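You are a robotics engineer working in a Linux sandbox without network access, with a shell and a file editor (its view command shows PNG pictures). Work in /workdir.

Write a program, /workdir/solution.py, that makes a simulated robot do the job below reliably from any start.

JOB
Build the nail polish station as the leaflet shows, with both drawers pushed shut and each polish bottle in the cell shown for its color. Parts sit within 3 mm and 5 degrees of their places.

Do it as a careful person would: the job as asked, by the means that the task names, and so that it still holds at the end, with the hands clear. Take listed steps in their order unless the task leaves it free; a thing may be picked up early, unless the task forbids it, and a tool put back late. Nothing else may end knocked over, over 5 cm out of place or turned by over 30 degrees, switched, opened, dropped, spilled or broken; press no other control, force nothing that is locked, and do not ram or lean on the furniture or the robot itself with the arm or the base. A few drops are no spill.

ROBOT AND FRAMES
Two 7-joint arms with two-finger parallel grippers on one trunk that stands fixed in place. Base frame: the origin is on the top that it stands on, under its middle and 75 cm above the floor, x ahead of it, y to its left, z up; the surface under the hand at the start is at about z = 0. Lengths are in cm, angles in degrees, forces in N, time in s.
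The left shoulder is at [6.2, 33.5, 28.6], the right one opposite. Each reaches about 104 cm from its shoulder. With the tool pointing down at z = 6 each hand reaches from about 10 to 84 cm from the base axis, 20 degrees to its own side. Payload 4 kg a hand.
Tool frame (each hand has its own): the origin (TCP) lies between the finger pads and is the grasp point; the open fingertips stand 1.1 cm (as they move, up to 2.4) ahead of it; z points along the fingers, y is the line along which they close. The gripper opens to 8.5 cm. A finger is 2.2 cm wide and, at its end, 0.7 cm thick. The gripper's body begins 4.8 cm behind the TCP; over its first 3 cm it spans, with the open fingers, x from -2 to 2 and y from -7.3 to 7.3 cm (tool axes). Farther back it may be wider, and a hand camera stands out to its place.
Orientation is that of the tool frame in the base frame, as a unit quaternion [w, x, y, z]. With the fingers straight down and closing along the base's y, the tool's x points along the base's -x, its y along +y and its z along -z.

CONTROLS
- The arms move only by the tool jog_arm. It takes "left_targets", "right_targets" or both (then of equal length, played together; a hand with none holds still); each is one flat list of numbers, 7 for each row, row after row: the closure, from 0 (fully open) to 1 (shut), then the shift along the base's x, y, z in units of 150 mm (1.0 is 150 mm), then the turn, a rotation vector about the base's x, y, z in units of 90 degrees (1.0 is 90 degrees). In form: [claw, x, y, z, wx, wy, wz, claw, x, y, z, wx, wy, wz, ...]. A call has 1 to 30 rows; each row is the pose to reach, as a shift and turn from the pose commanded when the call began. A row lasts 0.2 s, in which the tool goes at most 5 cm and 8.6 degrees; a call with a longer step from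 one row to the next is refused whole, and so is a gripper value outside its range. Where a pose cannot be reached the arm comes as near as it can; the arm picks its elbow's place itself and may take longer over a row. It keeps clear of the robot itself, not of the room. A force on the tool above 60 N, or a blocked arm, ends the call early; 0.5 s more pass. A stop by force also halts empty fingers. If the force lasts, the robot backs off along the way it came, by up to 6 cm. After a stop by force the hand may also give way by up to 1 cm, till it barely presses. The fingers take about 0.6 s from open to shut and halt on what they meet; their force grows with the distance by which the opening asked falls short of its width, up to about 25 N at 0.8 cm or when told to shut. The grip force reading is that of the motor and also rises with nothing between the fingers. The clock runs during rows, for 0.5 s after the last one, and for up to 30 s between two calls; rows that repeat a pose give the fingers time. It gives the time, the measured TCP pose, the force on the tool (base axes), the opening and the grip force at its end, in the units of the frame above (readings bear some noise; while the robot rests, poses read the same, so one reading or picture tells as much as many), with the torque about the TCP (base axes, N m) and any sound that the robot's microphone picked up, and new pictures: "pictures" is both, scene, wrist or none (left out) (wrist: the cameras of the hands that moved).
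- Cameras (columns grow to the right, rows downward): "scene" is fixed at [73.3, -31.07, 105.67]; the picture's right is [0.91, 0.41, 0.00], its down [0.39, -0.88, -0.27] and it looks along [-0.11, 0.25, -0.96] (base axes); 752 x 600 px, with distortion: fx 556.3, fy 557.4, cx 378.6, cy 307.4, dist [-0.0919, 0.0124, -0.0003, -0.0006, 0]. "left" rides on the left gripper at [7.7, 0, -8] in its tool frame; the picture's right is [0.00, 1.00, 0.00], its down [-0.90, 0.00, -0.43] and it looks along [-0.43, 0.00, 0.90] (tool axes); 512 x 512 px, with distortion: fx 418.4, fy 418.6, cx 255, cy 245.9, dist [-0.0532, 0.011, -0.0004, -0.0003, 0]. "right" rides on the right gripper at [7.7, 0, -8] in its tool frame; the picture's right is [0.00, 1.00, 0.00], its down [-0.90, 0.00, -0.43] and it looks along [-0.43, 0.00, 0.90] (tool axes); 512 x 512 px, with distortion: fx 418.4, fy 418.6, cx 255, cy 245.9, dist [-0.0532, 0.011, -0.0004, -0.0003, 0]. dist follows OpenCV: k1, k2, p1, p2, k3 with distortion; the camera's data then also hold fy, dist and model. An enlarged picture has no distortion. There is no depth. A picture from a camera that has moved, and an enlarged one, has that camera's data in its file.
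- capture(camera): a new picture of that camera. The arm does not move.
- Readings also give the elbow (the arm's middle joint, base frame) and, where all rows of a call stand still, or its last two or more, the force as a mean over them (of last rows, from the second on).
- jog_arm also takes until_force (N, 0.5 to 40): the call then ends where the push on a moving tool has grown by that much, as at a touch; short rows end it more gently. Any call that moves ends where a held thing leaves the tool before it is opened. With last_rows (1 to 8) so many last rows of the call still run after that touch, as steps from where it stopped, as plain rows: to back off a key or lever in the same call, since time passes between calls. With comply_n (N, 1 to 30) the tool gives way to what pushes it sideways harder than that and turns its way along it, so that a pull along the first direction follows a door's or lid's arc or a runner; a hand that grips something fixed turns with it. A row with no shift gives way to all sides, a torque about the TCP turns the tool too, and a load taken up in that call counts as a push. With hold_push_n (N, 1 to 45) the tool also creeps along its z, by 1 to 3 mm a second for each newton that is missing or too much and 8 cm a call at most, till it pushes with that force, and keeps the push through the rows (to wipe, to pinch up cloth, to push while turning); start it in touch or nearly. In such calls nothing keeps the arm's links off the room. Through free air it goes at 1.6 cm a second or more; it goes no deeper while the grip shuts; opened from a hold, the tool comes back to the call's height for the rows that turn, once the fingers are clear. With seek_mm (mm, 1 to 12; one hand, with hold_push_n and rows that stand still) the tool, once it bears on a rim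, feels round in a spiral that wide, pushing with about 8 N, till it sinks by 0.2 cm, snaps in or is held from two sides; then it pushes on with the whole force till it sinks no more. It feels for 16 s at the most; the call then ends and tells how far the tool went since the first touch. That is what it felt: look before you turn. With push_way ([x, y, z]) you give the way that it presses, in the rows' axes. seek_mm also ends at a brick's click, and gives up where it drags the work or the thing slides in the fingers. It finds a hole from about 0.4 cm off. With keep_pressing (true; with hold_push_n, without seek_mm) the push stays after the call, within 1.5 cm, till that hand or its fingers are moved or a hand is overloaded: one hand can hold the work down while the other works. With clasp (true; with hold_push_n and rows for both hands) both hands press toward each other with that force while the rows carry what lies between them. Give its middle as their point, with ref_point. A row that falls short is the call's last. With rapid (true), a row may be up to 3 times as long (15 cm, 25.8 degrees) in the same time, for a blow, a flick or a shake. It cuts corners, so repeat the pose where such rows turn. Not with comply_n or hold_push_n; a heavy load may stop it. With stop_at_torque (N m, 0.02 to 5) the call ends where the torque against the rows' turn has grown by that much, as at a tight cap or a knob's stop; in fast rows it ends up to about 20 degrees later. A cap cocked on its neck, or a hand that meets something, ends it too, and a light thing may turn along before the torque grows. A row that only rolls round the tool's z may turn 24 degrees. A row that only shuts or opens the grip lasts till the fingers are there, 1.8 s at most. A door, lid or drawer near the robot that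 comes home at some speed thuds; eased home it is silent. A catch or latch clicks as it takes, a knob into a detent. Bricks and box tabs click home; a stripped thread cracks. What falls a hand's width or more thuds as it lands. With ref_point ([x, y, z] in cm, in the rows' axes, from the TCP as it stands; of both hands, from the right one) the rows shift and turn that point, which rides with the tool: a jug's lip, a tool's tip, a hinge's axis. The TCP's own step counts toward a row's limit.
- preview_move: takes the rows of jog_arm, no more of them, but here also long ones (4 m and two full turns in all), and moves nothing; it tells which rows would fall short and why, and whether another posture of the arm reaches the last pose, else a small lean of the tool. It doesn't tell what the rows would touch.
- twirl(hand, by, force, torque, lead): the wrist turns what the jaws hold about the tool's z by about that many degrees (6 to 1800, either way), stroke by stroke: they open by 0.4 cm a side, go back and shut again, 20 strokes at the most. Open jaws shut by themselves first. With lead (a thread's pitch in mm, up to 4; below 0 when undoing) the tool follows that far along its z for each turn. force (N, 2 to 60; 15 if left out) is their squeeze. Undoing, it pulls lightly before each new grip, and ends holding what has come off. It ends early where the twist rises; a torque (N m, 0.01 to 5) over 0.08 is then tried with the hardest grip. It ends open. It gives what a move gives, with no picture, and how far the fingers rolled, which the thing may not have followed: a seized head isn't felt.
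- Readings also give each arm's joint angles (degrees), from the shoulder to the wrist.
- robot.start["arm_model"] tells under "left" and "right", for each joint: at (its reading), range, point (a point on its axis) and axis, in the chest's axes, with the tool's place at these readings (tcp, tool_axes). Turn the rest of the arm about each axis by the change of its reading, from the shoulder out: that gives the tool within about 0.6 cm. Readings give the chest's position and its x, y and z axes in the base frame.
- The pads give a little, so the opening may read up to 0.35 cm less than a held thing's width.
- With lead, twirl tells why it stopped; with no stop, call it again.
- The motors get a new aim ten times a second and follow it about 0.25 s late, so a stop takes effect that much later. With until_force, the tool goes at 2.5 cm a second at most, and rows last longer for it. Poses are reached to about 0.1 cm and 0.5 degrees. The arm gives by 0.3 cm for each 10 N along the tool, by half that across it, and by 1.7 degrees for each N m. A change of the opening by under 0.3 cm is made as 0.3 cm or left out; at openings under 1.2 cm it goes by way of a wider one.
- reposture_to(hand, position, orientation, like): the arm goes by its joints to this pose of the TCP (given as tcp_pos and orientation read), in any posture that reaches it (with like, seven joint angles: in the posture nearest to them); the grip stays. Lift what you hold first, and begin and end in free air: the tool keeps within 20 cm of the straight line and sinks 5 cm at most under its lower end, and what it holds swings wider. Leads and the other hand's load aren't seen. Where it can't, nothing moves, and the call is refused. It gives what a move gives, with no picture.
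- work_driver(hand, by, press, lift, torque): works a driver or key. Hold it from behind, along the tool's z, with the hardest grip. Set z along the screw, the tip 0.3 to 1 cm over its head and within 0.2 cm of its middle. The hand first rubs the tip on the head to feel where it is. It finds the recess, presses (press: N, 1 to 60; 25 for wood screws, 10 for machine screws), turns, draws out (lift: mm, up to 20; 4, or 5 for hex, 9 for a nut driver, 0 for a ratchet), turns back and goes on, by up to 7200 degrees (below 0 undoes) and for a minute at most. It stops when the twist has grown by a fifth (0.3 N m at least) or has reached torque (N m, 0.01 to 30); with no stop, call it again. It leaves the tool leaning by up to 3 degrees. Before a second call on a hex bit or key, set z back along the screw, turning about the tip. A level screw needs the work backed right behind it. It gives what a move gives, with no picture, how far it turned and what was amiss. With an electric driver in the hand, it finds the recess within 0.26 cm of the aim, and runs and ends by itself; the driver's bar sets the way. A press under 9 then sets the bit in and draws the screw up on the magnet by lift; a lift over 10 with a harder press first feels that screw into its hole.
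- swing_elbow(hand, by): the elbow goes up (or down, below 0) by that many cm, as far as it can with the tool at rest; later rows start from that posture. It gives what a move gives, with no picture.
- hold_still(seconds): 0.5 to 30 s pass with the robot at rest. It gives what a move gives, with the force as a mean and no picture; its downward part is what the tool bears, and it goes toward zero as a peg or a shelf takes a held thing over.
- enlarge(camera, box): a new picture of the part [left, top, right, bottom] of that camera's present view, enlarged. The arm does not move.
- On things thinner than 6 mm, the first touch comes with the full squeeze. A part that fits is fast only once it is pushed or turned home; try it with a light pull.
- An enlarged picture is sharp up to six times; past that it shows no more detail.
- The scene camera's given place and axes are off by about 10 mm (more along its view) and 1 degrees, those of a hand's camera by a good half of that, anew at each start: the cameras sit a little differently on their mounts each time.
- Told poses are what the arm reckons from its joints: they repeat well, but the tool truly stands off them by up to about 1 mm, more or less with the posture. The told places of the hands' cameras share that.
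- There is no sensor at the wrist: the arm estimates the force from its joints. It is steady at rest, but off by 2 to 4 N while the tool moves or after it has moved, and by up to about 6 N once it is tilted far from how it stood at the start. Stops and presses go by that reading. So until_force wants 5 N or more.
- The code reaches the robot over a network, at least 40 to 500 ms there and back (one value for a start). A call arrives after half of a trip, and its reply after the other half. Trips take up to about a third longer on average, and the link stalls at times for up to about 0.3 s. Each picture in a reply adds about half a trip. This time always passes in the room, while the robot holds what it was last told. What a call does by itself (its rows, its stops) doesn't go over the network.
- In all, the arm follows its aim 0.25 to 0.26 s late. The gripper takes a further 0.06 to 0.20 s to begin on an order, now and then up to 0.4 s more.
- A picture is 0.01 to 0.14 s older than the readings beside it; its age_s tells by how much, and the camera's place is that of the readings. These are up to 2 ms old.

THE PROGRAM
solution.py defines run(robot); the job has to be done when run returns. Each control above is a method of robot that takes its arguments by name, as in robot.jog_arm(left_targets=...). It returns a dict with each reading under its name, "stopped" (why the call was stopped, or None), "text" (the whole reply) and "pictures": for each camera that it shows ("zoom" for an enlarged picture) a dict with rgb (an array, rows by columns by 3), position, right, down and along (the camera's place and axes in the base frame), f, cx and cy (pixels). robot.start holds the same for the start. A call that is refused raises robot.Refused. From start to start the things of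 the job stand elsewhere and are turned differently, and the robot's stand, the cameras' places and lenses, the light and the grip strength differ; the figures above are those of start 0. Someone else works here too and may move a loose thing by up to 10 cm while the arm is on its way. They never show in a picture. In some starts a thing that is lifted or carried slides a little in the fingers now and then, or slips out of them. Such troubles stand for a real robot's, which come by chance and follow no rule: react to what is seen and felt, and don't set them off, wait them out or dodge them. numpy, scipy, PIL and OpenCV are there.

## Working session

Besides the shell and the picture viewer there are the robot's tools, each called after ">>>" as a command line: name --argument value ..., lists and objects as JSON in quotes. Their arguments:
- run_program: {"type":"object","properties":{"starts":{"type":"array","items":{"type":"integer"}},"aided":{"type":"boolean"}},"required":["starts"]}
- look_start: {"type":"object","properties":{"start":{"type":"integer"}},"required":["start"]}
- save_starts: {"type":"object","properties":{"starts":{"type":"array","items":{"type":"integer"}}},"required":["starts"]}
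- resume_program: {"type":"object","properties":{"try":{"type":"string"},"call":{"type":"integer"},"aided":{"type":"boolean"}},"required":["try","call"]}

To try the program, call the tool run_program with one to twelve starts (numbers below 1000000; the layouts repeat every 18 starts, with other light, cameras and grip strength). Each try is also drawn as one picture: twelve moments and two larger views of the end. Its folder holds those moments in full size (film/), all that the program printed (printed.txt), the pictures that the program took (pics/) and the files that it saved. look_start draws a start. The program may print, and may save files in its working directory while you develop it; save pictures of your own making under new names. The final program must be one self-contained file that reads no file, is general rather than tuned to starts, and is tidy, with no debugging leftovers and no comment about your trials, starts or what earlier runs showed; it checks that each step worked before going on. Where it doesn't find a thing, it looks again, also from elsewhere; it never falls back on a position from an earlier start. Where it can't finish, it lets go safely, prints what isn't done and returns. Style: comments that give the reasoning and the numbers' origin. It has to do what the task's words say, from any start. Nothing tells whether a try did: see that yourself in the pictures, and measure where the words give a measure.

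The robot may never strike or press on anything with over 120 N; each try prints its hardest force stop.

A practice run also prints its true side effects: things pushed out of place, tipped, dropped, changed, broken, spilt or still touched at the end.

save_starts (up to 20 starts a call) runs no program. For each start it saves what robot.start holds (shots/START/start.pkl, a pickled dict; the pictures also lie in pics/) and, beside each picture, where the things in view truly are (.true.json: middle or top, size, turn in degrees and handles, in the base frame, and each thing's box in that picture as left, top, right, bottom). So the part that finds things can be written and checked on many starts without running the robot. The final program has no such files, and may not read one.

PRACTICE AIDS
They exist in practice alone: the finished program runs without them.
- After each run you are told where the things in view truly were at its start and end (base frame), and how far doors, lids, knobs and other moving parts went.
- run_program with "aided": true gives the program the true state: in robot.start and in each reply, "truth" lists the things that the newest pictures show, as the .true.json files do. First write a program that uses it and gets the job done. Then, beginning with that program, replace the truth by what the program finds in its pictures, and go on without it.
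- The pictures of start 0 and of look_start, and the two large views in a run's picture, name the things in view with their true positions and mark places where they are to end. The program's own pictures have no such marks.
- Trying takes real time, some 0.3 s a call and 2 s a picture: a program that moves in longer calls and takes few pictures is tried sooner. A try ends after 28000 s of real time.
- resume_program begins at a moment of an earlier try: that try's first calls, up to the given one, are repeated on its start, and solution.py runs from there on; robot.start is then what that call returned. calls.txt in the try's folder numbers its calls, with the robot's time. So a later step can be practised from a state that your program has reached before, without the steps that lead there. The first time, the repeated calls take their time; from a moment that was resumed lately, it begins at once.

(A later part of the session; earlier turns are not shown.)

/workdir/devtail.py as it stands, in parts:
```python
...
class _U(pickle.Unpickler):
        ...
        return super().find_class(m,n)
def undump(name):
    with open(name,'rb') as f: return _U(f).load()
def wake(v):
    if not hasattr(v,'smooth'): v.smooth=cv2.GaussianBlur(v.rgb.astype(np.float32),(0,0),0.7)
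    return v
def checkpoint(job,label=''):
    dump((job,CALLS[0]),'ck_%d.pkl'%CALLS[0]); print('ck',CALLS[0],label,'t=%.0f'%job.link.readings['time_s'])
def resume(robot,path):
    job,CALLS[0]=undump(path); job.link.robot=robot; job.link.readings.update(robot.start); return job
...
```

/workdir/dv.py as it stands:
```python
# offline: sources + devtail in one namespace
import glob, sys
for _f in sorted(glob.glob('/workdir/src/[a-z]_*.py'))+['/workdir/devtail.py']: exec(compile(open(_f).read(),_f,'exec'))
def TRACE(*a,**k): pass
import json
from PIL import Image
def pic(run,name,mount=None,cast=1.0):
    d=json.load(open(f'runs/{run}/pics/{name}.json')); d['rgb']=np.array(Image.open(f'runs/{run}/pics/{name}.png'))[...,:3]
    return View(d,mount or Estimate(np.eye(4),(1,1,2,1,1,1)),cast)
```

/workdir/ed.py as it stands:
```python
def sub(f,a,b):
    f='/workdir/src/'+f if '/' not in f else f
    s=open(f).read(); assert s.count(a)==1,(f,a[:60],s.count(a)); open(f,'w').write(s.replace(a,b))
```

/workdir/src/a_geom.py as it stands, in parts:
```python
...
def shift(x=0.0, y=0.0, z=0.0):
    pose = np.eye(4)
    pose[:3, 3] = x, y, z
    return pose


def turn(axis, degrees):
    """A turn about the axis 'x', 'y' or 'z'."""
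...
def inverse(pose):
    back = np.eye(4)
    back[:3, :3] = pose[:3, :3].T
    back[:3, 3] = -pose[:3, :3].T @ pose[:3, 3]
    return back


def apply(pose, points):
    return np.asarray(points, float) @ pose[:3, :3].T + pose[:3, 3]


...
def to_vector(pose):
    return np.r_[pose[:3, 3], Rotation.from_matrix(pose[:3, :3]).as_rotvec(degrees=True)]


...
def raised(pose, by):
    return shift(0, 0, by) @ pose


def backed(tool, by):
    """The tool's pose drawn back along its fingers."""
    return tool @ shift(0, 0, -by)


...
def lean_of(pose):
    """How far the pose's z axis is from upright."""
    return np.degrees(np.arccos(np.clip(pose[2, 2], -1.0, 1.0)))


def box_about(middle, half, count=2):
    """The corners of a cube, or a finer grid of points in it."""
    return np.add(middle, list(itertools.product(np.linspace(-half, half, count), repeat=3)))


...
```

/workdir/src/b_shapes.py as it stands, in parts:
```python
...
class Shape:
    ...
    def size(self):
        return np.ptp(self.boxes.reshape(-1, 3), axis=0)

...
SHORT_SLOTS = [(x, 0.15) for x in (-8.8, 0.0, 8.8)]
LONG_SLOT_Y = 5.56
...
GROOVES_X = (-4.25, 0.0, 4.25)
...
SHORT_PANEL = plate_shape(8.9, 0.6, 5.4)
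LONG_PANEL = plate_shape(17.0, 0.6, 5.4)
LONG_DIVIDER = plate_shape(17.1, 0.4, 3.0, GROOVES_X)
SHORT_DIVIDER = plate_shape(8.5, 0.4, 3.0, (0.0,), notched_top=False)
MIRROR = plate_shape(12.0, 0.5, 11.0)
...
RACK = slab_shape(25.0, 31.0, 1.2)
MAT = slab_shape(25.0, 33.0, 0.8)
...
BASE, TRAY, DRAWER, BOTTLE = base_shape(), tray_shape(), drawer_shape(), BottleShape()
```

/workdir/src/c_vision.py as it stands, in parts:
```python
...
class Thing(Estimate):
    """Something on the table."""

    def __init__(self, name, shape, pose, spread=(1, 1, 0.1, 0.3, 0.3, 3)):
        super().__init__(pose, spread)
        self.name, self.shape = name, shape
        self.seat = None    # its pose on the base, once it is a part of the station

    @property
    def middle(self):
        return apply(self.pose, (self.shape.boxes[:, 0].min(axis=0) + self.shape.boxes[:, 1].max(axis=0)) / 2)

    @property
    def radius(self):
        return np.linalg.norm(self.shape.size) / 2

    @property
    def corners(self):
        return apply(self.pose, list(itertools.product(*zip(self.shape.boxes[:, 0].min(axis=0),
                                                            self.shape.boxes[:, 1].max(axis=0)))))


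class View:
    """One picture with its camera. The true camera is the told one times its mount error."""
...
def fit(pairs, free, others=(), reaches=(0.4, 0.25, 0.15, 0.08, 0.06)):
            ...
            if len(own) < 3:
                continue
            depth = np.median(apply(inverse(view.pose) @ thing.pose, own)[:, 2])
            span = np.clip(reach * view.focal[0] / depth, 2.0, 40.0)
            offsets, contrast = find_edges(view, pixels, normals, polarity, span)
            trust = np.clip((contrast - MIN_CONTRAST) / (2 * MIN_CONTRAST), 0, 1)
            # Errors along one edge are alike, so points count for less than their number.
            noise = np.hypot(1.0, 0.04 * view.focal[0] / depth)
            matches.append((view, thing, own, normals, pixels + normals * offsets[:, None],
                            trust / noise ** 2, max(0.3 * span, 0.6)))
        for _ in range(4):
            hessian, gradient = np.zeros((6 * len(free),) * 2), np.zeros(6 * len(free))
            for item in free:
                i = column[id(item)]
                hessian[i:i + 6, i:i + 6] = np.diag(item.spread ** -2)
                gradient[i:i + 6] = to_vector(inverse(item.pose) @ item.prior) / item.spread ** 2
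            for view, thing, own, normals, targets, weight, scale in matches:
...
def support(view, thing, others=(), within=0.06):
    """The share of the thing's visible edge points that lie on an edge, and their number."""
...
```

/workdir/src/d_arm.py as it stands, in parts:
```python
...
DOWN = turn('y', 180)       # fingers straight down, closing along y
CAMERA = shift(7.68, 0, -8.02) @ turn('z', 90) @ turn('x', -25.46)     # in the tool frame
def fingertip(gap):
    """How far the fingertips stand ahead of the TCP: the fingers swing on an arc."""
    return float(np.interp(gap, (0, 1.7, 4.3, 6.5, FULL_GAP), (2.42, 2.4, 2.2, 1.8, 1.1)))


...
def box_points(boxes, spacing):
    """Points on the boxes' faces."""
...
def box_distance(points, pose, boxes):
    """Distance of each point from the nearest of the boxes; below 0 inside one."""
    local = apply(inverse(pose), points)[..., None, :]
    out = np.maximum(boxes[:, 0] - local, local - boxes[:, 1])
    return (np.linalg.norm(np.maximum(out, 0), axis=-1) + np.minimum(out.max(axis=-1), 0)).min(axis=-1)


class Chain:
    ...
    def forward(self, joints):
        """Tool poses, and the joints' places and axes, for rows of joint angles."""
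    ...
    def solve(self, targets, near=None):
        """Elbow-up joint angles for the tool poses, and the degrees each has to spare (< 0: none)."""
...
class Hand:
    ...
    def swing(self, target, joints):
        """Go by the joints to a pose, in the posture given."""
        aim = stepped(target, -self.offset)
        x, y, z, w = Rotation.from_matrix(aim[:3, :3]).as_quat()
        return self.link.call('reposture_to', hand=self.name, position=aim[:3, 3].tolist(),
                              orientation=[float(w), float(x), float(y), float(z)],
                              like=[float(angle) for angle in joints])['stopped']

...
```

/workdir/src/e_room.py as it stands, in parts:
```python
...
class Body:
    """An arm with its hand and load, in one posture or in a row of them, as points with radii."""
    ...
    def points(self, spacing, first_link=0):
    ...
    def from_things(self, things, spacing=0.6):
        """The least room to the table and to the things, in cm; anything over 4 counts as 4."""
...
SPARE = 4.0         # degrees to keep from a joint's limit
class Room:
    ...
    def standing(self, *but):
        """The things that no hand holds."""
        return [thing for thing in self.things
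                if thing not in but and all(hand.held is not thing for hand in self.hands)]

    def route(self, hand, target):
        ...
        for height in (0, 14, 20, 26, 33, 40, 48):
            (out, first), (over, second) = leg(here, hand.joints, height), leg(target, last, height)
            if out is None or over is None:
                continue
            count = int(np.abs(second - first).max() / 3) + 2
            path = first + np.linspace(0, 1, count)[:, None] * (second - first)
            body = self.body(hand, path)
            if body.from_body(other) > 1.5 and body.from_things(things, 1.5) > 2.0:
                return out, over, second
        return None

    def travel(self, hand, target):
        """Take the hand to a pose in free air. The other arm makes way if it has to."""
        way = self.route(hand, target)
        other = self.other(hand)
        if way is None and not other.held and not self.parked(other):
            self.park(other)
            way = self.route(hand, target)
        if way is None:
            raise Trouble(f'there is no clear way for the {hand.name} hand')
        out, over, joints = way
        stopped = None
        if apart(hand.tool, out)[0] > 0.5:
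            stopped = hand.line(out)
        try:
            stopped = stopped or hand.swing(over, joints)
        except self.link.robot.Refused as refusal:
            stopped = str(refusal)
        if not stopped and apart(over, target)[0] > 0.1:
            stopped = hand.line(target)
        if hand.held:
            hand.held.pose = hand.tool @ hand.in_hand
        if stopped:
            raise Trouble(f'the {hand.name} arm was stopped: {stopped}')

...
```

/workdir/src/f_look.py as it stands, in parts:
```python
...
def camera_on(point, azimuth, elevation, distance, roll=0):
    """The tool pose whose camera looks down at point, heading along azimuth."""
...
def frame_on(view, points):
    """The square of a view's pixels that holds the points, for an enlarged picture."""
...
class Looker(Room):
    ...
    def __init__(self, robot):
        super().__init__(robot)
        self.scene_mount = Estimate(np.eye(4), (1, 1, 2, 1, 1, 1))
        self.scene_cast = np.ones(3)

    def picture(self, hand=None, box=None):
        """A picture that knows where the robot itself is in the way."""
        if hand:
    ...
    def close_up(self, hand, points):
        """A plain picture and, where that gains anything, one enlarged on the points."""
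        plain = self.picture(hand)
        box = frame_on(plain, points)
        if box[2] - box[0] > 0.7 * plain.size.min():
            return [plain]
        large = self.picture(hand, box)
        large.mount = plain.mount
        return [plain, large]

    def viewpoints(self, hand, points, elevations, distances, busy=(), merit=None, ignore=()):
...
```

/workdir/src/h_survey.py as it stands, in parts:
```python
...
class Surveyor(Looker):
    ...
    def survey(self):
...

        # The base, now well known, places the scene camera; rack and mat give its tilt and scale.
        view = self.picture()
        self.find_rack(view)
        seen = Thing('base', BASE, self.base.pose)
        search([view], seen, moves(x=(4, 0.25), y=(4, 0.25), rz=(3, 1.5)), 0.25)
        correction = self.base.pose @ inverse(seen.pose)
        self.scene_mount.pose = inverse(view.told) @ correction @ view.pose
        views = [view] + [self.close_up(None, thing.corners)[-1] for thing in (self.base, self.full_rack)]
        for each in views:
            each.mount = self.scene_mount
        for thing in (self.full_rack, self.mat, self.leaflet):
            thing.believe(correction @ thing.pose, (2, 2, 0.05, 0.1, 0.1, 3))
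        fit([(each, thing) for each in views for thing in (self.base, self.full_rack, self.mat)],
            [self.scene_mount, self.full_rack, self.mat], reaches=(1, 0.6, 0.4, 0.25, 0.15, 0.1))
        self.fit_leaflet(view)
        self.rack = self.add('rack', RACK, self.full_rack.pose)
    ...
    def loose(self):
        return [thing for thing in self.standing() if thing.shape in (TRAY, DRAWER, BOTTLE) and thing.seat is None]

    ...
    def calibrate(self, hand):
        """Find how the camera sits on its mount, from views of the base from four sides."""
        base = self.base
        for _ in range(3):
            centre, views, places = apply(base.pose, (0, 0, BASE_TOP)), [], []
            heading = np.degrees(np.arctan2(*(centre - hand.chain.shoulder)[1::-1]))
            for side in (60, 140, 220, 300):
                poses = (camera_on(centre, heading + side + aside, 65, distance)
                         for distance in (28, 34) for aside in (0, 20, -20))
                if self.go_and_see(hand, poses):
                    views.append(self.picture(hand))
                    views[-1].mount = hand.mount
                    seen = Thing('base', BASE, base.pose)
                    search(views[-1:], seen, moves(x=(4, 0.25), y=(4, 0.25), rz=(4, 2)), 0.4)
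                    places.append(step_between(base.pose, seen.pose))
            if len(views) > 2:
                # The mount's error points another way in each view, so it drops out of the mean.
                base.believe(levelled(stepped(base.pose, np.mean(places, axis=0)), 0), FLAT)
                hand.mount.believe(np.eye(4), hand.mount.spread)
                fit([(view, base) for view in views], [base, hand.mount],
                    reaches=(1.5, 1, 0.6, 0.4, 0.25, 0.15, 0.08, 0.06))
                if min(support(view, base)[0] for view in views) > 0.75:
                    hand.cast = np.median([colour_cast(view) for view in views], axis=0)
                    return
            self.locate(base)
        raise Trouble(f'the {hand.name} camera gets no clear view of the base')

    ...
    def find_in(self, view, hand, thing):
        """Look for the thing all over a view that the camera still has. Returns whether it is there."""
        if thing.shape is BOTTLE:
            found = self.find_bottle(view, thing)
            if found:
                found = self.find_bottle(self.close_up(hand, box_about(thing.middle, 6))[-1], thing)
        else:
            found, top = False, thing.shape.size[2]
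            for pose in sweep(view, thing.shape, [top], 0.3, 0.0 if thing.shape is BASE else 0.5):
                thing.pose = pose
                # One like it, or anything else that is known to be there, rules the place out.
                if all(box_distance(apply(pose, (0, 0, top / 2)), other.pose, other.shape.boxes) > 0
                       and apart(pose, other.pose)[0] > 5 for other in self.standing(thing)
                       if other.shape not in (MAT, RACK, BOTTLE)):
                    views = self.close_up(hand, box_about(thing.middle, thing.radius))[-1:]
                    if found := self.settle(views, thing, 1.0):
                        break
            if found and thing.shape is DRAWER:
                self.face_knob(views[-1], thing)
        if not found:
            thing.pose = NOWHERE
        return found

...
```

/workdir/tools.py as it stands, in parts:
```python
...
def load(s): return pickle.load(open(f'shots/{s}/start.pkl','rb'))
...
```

```bash
cd /workdir && python - <<'EOF'
from ed import sub
# --- things may sit in a holder
sub('c_vision.py','''    """Something on the table."""

    def __init__(self, name, shape, pose, spread=(1, 1, 0.1, 0.3, 0.3, 3)):
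        super().__init__(pose, spread)
        self.name, self.shape = name, shape
        self.seat = None    # its pose on the base, once it is a part of the station

''','''    """Something on the table. Once it sits in a holder, the two move as one."""

    def __init__(self, name, shape, pose, spread=(1, 1, 0.1, 0.3, 0.3, 3)):
        self.name, self.shape = name, shape
        self.holder = None
        super().__init__(pose, spread)

    @property
    def pose(self):
        return self.holder.pose @ self.seat if self.holder else self.seat

    @pose.setter
    def pose(self, pose):
        if self.holder:
            self.holder.pose = pose @ inverse(self.seat)
        else:
            self.seat = pose

    def sit_in(self, holder):
        """Join a holder, or with None leave it, without moving."""
        self.seat = inverse(holder.pose) @ self.pose if holder else self.pose
        self.holder = holder

''')
sub('c_vision.py','''            matches.append((view, thing, own, normals''','''            if thing.holder in free:
                thing, own = thing.holder, apply(thing.seat, own)
            matches.append((view, thing, own, normals''')
sub('h_survey.py',"thing.shape in (TRAY, DRAWER, BOTTLE) and thing.seat is None]","thing.shape in (TRAY, DRAWER, BOTTLE) and not thing.holder]")
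# --- calibration views
sub('h_survey.py','''            for side in (60, 140, 220, 300):
                poses = (camera_on(centre, heading + side + aside, 65, distance)
                         for distance in (28, 34) for aside in (0, 20, -20))
''','''            # From one elevation alone, a twist of the camera would look like a turn of the base.
            for side, elevation in ((50, 45), (130, 90), (230, 90), (310, 45)):
                poses = (camera_on(centre, heading + side + aside, elevation + steeper, 30)
                         for steeper in (0, 15) for aside in (0, 25, -25))
''')
sub('h_survey.py',"if min(support(view, base)[0] for view in views) > 0.75:","TRACE('calibrate', base, views, to_vector(hand.mount.pose), to_vector(base.pose), base.doubt, [support(view, base, within=0.12)[0] for view in views])  # DEV\n                if min(support(view, base, within=0.12)[0] for view in views) > 0.7:")
# --- one picture per close-up
sub('f_look.py','''        """A plain picture and, where that gains anything, one enlarged on the points."""
        plain = self.picture(hand)
        box = frame_on(plain, points)
        if box[2] - box[0] > 0.7 * plain.size.min():
            return [plain]
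        large = self.picture(hand, box)
        large.mount = plain.mount
        return [plain, large]
''','''        """A picture of the points, enlarged where that gains anything."""
        lens = self.lenses[hand.name if hand else 'scene']
        if hand:
            lens.told = hand.tool @ CAMERA
        box = frame_on(lens, points)
        return self.picture(hand, box if box[2] - box[0] < 0.8 * lens.size.min() else None)
''')
sub('f_look.py','''        self.scene_cast = np.ones(3)
''','''        self.scene_cast = np.ones(3)
        mounts = {'scene': self.scene_mount, **{hand.name: hand.mount for hand in self.hands}}
        self.lenses = {name: View(robot.start['pictures'][name], mount) for name, mount in mounts.items()}
''')
sub('h_survey.py',"self.close_up(None, thing.corners)[-1] for","self.close_up(None, thing.corners) for")
sub('h_survey.py',"box_about(thing.middle, 6))[-1], thing)","box_about(thing.middle, 6)), thing)")
sub('h_survey.py',"views = self.close_up(hand, box_about(thing.middle, thing.radius))[-1:]","views = [self.close_up(hand, box_about(thing.middle, thing.radius))]")
# --- long swings in pieces
sub('e_room.py',"                return out, over, second\n","                return out, over, first, second\n")
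sub('e_room.py',"        out, over, joints = way\n","        out, over, first, second = way\n")
sub('e_room.py','''        try:
            stopped = stopped or hand.swing(over, joints)
''','''        # In pieces of 60 degrees at the shoulder, the arc stays within what one call allows.
        postures = np.linspace(first, second, int(abs(second[0] - first[0]) / 60) + 2)[1:]
        try:
            for pose, joints in zip([*hand.chain.forward(postures)[0][:-1], over], postures):
                stopped = stopped or hand.swing(pose, joints)
''')
sub('e_room.py','''        if hand.held:
            hand.held.pose = hand.tool @ hand.in_hand
        if stopped:''','''        if stopped:''')
EOF
cat > src/i_plan.py <<'EOF'
# --------------------------------------------------------------------------
# Choosing a hand and a grip that work both where a thing is and where it has to go.
# --------------------------------------------------------------------------

class Grip:
    """A way to hold a thing, given by the pose of the shut fingertips in the thing's frame."""

    def __init__(self, tips, width, cost):
        self.tool = backed(tips, fingertip(width))
        self.width, self.cost = width, cost
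        self.opening = width + 1.6      # 8 mm a side: several times the cameras' error


def wall_grips(spots, width, tilts):
    """Grips from above on a wall along the x of each (pose, cost) spot, with the camera to either side.

    Flat pads leave one freedom, the tilt along the wall. It lends reach and gets around tall things.
    """
    return [Grip(pose @ turn('y', tilt) @ turn('z', flip) @ DOWN, width, cost + abs(tilt) / 30)
            for pose, cost in spots for tilt in tilts for flip in (0, 180)]


def plate_grips(shape, places, bite):
    _, thickness, height = shape.size
    return wall_grips([(shift(x, 0, height - bite), abs(x) / 5) for x in places], thickness, range(-36, 37, 12))


GRIPS = {
    SHORT_PANEL: plate_grips(SHORT_PANEL, (0, -2, 2), 2.4),
    LONG_PANEL: plate_grips(LONG_PANEL, (0, -2.6, 2.6, -5, 5), 2.4),
    # The dividers are held between their crossings, where the fingers have a cell to go into.
    LONG_DIVIDER: plate_grips(LONG_DIVIDER, (-2.1, 2.1, -6.2, 6.2), 1.6),
    SHORT_DIVIDER: plate_grips(SHORT_DIVIDER, (-2.1, 2.1), 1.7),
    MIRROR: plate_grips(MIRROR, (0, -2.5, 2.5), 2.6),
    TRAY: (wall_grips([(shift(0, 4.425, 1.7), 0)], 2.85, range(-24, 25, 12))
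           + wall_grips([(shift(0, -5.425, 1.7), 1.5)], 0.85, range(-24, 25, 12))),
    # Near its front, a drawer can be slid in half way before the hand comes up against the tray.
    DRAWER: (wall_grips([(shift(x, -2.9, 1.5) @ turn('z', 90), 0) for x in (-3.8, 3.8)], 0.4, range(-24, 25, 12))
             + wall_grips([(shift(x, -4.8, 1.5), 1.0) for x in (-2.2, 2.2)], 0.4, range(-24, 25, 12))),
    # A bottle is held by its cap. The steep tilts take a lying one so that it can be stood up.
    BOTTLE: ([Grip(shift(0, 0, 4.9) @ turn('y', tilt) @ DOWN, 1.45, abs(tilt) / 30) for tilt in (0, -15, 15)]
             + [Grip(shift(0, 0, 5.7) @ turn('y', tilt) @ DOWN @ shift(0, 0, 0.75), 1.45, abs(tilt) / 30)
                for tilt in (-30, 30, -40, 40, -50, 50, -60, 60)]
             + [Grip(shift(0, 0, 2.0) @ turn('y', tilt) @ DOWN @ shift(0, 0, 0.7), 3.4, 3.0)
                for tilt in (-90, 90, -110, 110, -130, 130)]),
}

HOVER = 9.0     # how far back along its fingers the hand stops to look, and how high it lifts
RETREAT = 7.0   # how far it draws back after letting go


def alike(shape, pose):
    """The poses that look just like the one given."""
    if shape is BOTTLE:
        return [pose @ turn('z', spin) for spin in range(0, 360, 15)]
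    return [pose] if shape in (TRAY, DRAWER) else [pose, pose @ turn('z', 180)]


class Plan:
    """hand takes the thing, which lies at start, with grip, along ways[way]; place is the arm doing so."""

    def __init__(self, hand, grip, start, way, pick, place, cost):
        self.hand, self.grip, self.start, self.way = hand, grip, start, way
        self.pick, self.place, self.cost = pick, place, cost


class Planner(Surveyor):
    """Weighs the ways to move a thing by reach, by the tool's lean and by the room they leave."""

    @staticmethod
    def postures(hand, tools):
        """Joint angles and costs for an array of short runs of tool poses; inf where out of reach."""
        runs = tools.reshape(-1, *tools.shape[-3:])
        joints, costs = np.zeros(runs.shape[:2] + (7,)), np.full(len(runs), np.inf)
        lean = np.degrees(np.arccos(np.clip(-runs[:, 0, 2, 2], -1, 1)))
        wrists = runs[:, 0, :3, 3] - hand.chain.wrist_back * runs[:, 0, :3, 2]
        worth = (lean < 63) & (np.linalg.norm(wrists - hand.chain.shoulder, axis=1) < 80)
        if worth.any():
            solved, spare = hand.chain.solve(runs[worth])
            joints[worth] = solved.reshape(-1, runs.shape[1], 7)
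            spare = spare.reshape(-1, runs.shape[1]).min(axis=1)
            smooth = np.ptp(joints[worth], axis=1).max(axis=1) < 60     # no joint wraps round on the way
            costs[worth] = np.where(smooth & (spare > SPARE), np.maximum(22 - spare, 0) / 12 + lean[worth] / 60, np.inf)
        return joints.reshape(*tools.shape[:-2], 7), costs.reshape(tools.shape[:-3])

    @staticmethod
    def roomiest(hand, tools, joints, costs, gap, things, limit):
        """Of the runs, the (cost, index, body) that is cheapest once lack of room is added to its cost."""
        best = (limit, None, None)
        for i in np.argsort(costs)[:40]:
            if costs[i] >= best[0]:
                break
            body = Body(hand, joints[i], tools[i], gap)
            room = body.from_things(things)
            cost = costs[i] + 5 * max(0.7 - room, 0)
            if room > 0.15 and cost < best[0]:
                best = (cost, i, body)
        return best

    def plan(self, thing, ways, hands=None):
        """The best Plan to take the thing along one of the ways (rows of its poses), or None."""
        grips, starts = GRIPS[thing.shape], np.array(alike(thing.shape, thing.pose))
        held = np.array([grip.tool for grip in grips])
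        grasps = starts @ held[:, None]
        picks = np.stack([raised(grasps, HOVER), raised(grasps, HOVER / 3), backed(grasps, HOVER),
                          backed(grasps, HOVER / 3), grasps], axis=2)
        places = np.array(ways) @ held[:, None, None]
        places = np.concatenate([backed(places[:, :, -1:], RETREAT), backed(places[:, :, -1:], RETREAT / 3), places], axis=2)
        others, options = self.standing(thing), []
        for hand in hands or self.hands:
            (pick_joints, pick_costs), (place_joints, place_costs) = (self.postures(hand, run) for run in (picks, places))
            pick_costs += np.abs(pick_joints[:, :, -1] - hand.joints).max(axis=2) / 600     # short swings save time
            options += [(grip.cost + pick_costs[i].min() + place_costs[i].min(), hand, grip,
                         (picks[i], pick_joints[i], pick_costs[i]), (places[i], place_joints[i], place_costs[i]))
                        for i, grip in enumerate(grips)]
        best, limit = None, np.inf
        for least, hand, grip, pick, (tools, joints, costs) in sorted(options, key=lambda option: option[0]):
            if least >= limit:
                break
            first, start, taking = self.roomiest(hand, *pick, grip.opening, others, limit - grip.cost - costs.min())
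            if taking:
                costs = costs + np.abs(joints[:, -1] - pick[1][start, -1]).max(axis=1) / 400
                second, way, placing = self.roomiest(hand, tools, joints, costs, grip.opening, others,
                                                     limit - grip.cost - first)
                if placing:
                    limit = grip.cost + first + second
                    best = Plan(hand, grip, starts[start], way, taking, placing, limit)
        return best


EOF
python - <<'EOF'
s=open('/workdir/devtail.py').read()
s=s.replace("""def undump(name):
    with open(name,'rb') as f: return _U(f).load()
""","""def undump(name):
    with open(name,'rb') as f: o=_U(f).load()
    if isinstance(o,tuple) and hasattr(o[0],'things'):
        for t in o[0].things+[getattr(o[0],'full_rack',o[0].things[0])]:
            if 'pose' in t.__dict__: t.seat=t.__dict__.pop('pose'); t.holder=None
        for v in getattr(o[0],'lenses',{}).values(): wake(v)
    return o
""")
open('/workdir/devtail.py','w').write(s)
EOF
cat > t3.py <<'EOF'
exec(open('dv.py').read())
import time
def worlds(which=None):
    out={}
    for r in sorted(glob.glob('runs/01[0-3]_start*/ck_*.pkl')):
        out[int(r.split('start')[1].split('/')[0])]=r
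    for s in which or sorted(out):
        if s==17: continue
        job,_=undump(out[s]); job.__class__=Planner; yield s,job
CELLS={c:(x,y) for row,y in ((('teal','blue','purple','pink'),1.1),(('red','orange','yellow','green'),-3.1)) for c,x in zip(row,(-6.35,-2.1,2.1,6.35))}
def seat(job,t,s): t.holder=job.base; t.seat=s
def go(job,t,s,up):
    seats=alike(t.shape,s); t0=time.time()
    p=job.plan(t,[[raised(job.base.pose@q,up),raised(job.base.pose@q,up/2),job.base.pose@q] for q in seats])
    seat(job,t,s); return say(p,t0)
def say(p,t0): return '--' if p is None else '%s%.1f'%(p.hand.name[0],p.cost)+('(%.0fs)'%(time.time()-t0) if time.time()-t0>3 else '')
if __name__=='__main__':
  for s,job in worlds([int(a) for a in sys.argv[1:]]):
    o=[]; P=job.plates; T=shift(0,.6,5.7)
    for t,(x,y) in zip(P[:3],SHORT_SLOTS): o.append(go(job,t,shift(x,y,.8)@turn('z',90),5))
    o.append(go(job,P[3],shift(0,LONG_SLOT_Y,.8),5)); o.append('T'); o.append(go(job,job.tray,T,4.5)); o.append('D')
    for d,x in zip(job.drawers,(-4.4,4.4)):
        t0=time.time(); way=[job.base.pose@shift(x,y,z) for y,z in ((-11.2,6),(-11.2,1.8),(-5.5,1.8))]
        o.append(say(job.plan(d,[way]),t0))
        pts=apply(way[1],box_points(DRAWER.boxes,.5))
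        o[-1]+=str([t.name for t in job.standing(d) if t is not job.base and t.shape not in (MAT,RACK) and box_distance(pts,t.pose,t.shape.boxes).min()<.5] or '')
        seat(job,d,shift(x,.26,1.8))
    o.append('V'); o.append(go(job,P[4],T@shift(0,-1,1),6.5))
    for t,x in zip(P[5:8],GROOVES_X): o.append(go(job,t,T@shift(x,-1,1)@turn('z',90),6.5))
    o.append('B')
    for c,xy in CELLS.items():
        ly=lean_of(job.bottles[c].pose)>45; o.append(go(job,job.bottles[c],T@shift(*xy,1),8.5)+('~' if ly else ''))
    o.append('M'); o.append(go(job,P[8],T@shift(0,4.6,1.5),6.5))
    print(s,*o,flush=True)
EOF
time python t3.py
```

```text
0 r0.2 r0.2 r0.2 r0.7 T r0.5 D l0.5 l0.2 V l8.3(3s) r1.4 r1.4 r1.4 B l0.2 --~ l0.2 r5.5~ r0.2 l0.2 l0.2 r0.2 M r0.9
1 r0.3 r1.0 r2.3 r0.9 T r0.3 D r0.3 r0.2 V l8.5(4s) r1.5 r1.6 r4.9 B --~ r1.2 --~ r2.3 r1.3 l1.0 l0.2 r1.5 M r0.3
2 r0.2 r0.8 r1.7 r0.8 T r0.4 D r0.4 l0.3 V r8.3 r1.5 r1.5 r3.0 B l0.5 r1.2 r0.2 r2.3 r1.3 --~ l0.2 r2.3 M r0.2
3 r0.3 r0.7 r1.6 r0.8 T r0.4 D l0.6 r0.9 V l8.4 r1.5 r1.5 r2.7 B l1.2 r1.2 l0.2 r2.2 r1.2 --~ r0.2 r2.5 M r1.1
4 r0.3 r0.8 r2.1 r0.7 T l3.7 D r0.6 -- V l8.4 r1.5 r1.5 r2.9 B r0.3 --~ l0.2 r2.3 r1.3 r1.3 l0.2 r1.9 M r0.2
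5 r0.1 r0.2 r0.2 r0.7 T l0.8 D l0.2['blue bottle'] l0.1 V l8.3 r1.4 r1.4 r1.4 B l0.2 --~ l0.2 r0.3 r0.2 l0.2 l0.2 r0.2 M r0.8
6 r0.3 r0.3 r0.7 r0.8 T r1.2 D r0.3['long divider'] r0.4['short divider'] V l8.4 r1.5 r1.5 r1.5 B r1.6 r1.0 l0.2 r1.2 r1.3 r2.6 l0.3 --~ M r0.3
7 r0.9 r0.7 r1.6 r0.8 T r0.5 D l0.3 r0.4 V l8.4 r1.5 r1.5 r2.7 B l0.8 r1.2 r0.2 r2.2 r1.3 r1.4 r0.2 r2.3 M r0.3
8 r0.2 r0.2 r0.2 r0.7 T l0.4 D l0.3 l0.3 V r8.2 r1.4 r1.4 r1.4 B l0.2 r0.2 r0.2 r0.2 r0.2 l0.2 l0.2 r4.5~ M r0.8
9 r0.9 r0.9 r1.7 r0.8 T r0.6 D r0.6 r0.6 V -- r3.1 r1.5 r3.0 B r1.2 r0.2 r0.3 r2.2 r1.8 l1.1 l0.2 r2.3 M r0.3
10 r0.2 r0.7 r1.6 r0.7 T r0.3 D r0.3 l0.2['purple bottle'] V r8.2 r1.4 r1.4 r2.8 B r1.2 r1.2 --~ r2.2 r1.2 --~ r1.6 r2.5 M r0.2
11 r0.2 r0.2 r0.5 r0.8 T r1.3 D r0.5 r0.5 V r8.2 r1.4 r1.4 r1.4 B l1.2 r0.9 l0.2 r1.2 r1.2 r1.3 r2.1 r1.6 M r0.2
12 r0.3 r0.9 r1.8 r0.9 T r0.6 D l0.4 r0.5 V l8.5 r1.6 r1.6 r3.0 B --~ r1.2 l0.2 r1.2 r1.2 l1.1 l0.2 r3.3 M r0.3
13 r0.2 r0.2 r0.2 r0.7 T r0.6 D l0.4 l0.3['short divider'] V r8.2(3s) r1.4 r1.4 r1.4 B l0.2 r0.2 --~ r7.4~ r0.2 l6.6~ l0.2 r4.8~ M r0.8
14 r0.3 r0.3 r0.3 r0.9 T l1.4 D --['short divider'] --['blue bottle'] V l8.5 r1.5 r1.5 r1.5 B l0.2 r0.2 --~ r0.2 r0.2 l0.2 l0.3 r0.2 M r0.9
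15 r0.3 r1.0 r1.8 r0.9 T r0.6 D r1.1['short divider', 'blue bottle'] r1.9 V l8.4 r1.6 r1.6 r3.1 B l0.4 r1.2 r0.2 r2.9 r2.3 --~ l0.3 r2.5 M r0.3
16 r0.2 r1.0 r1.8 r0.7 T r1.1 D r0.5 r0.4 V r8.2 r2.4 r1.4 r4.8 B r0.4 r1.2 r0.3 r2.2 r1.3 --~ r0.2 --~ M r0.2
real	2m58.452s
user	2m54.037s
sys	0m3.050s
```

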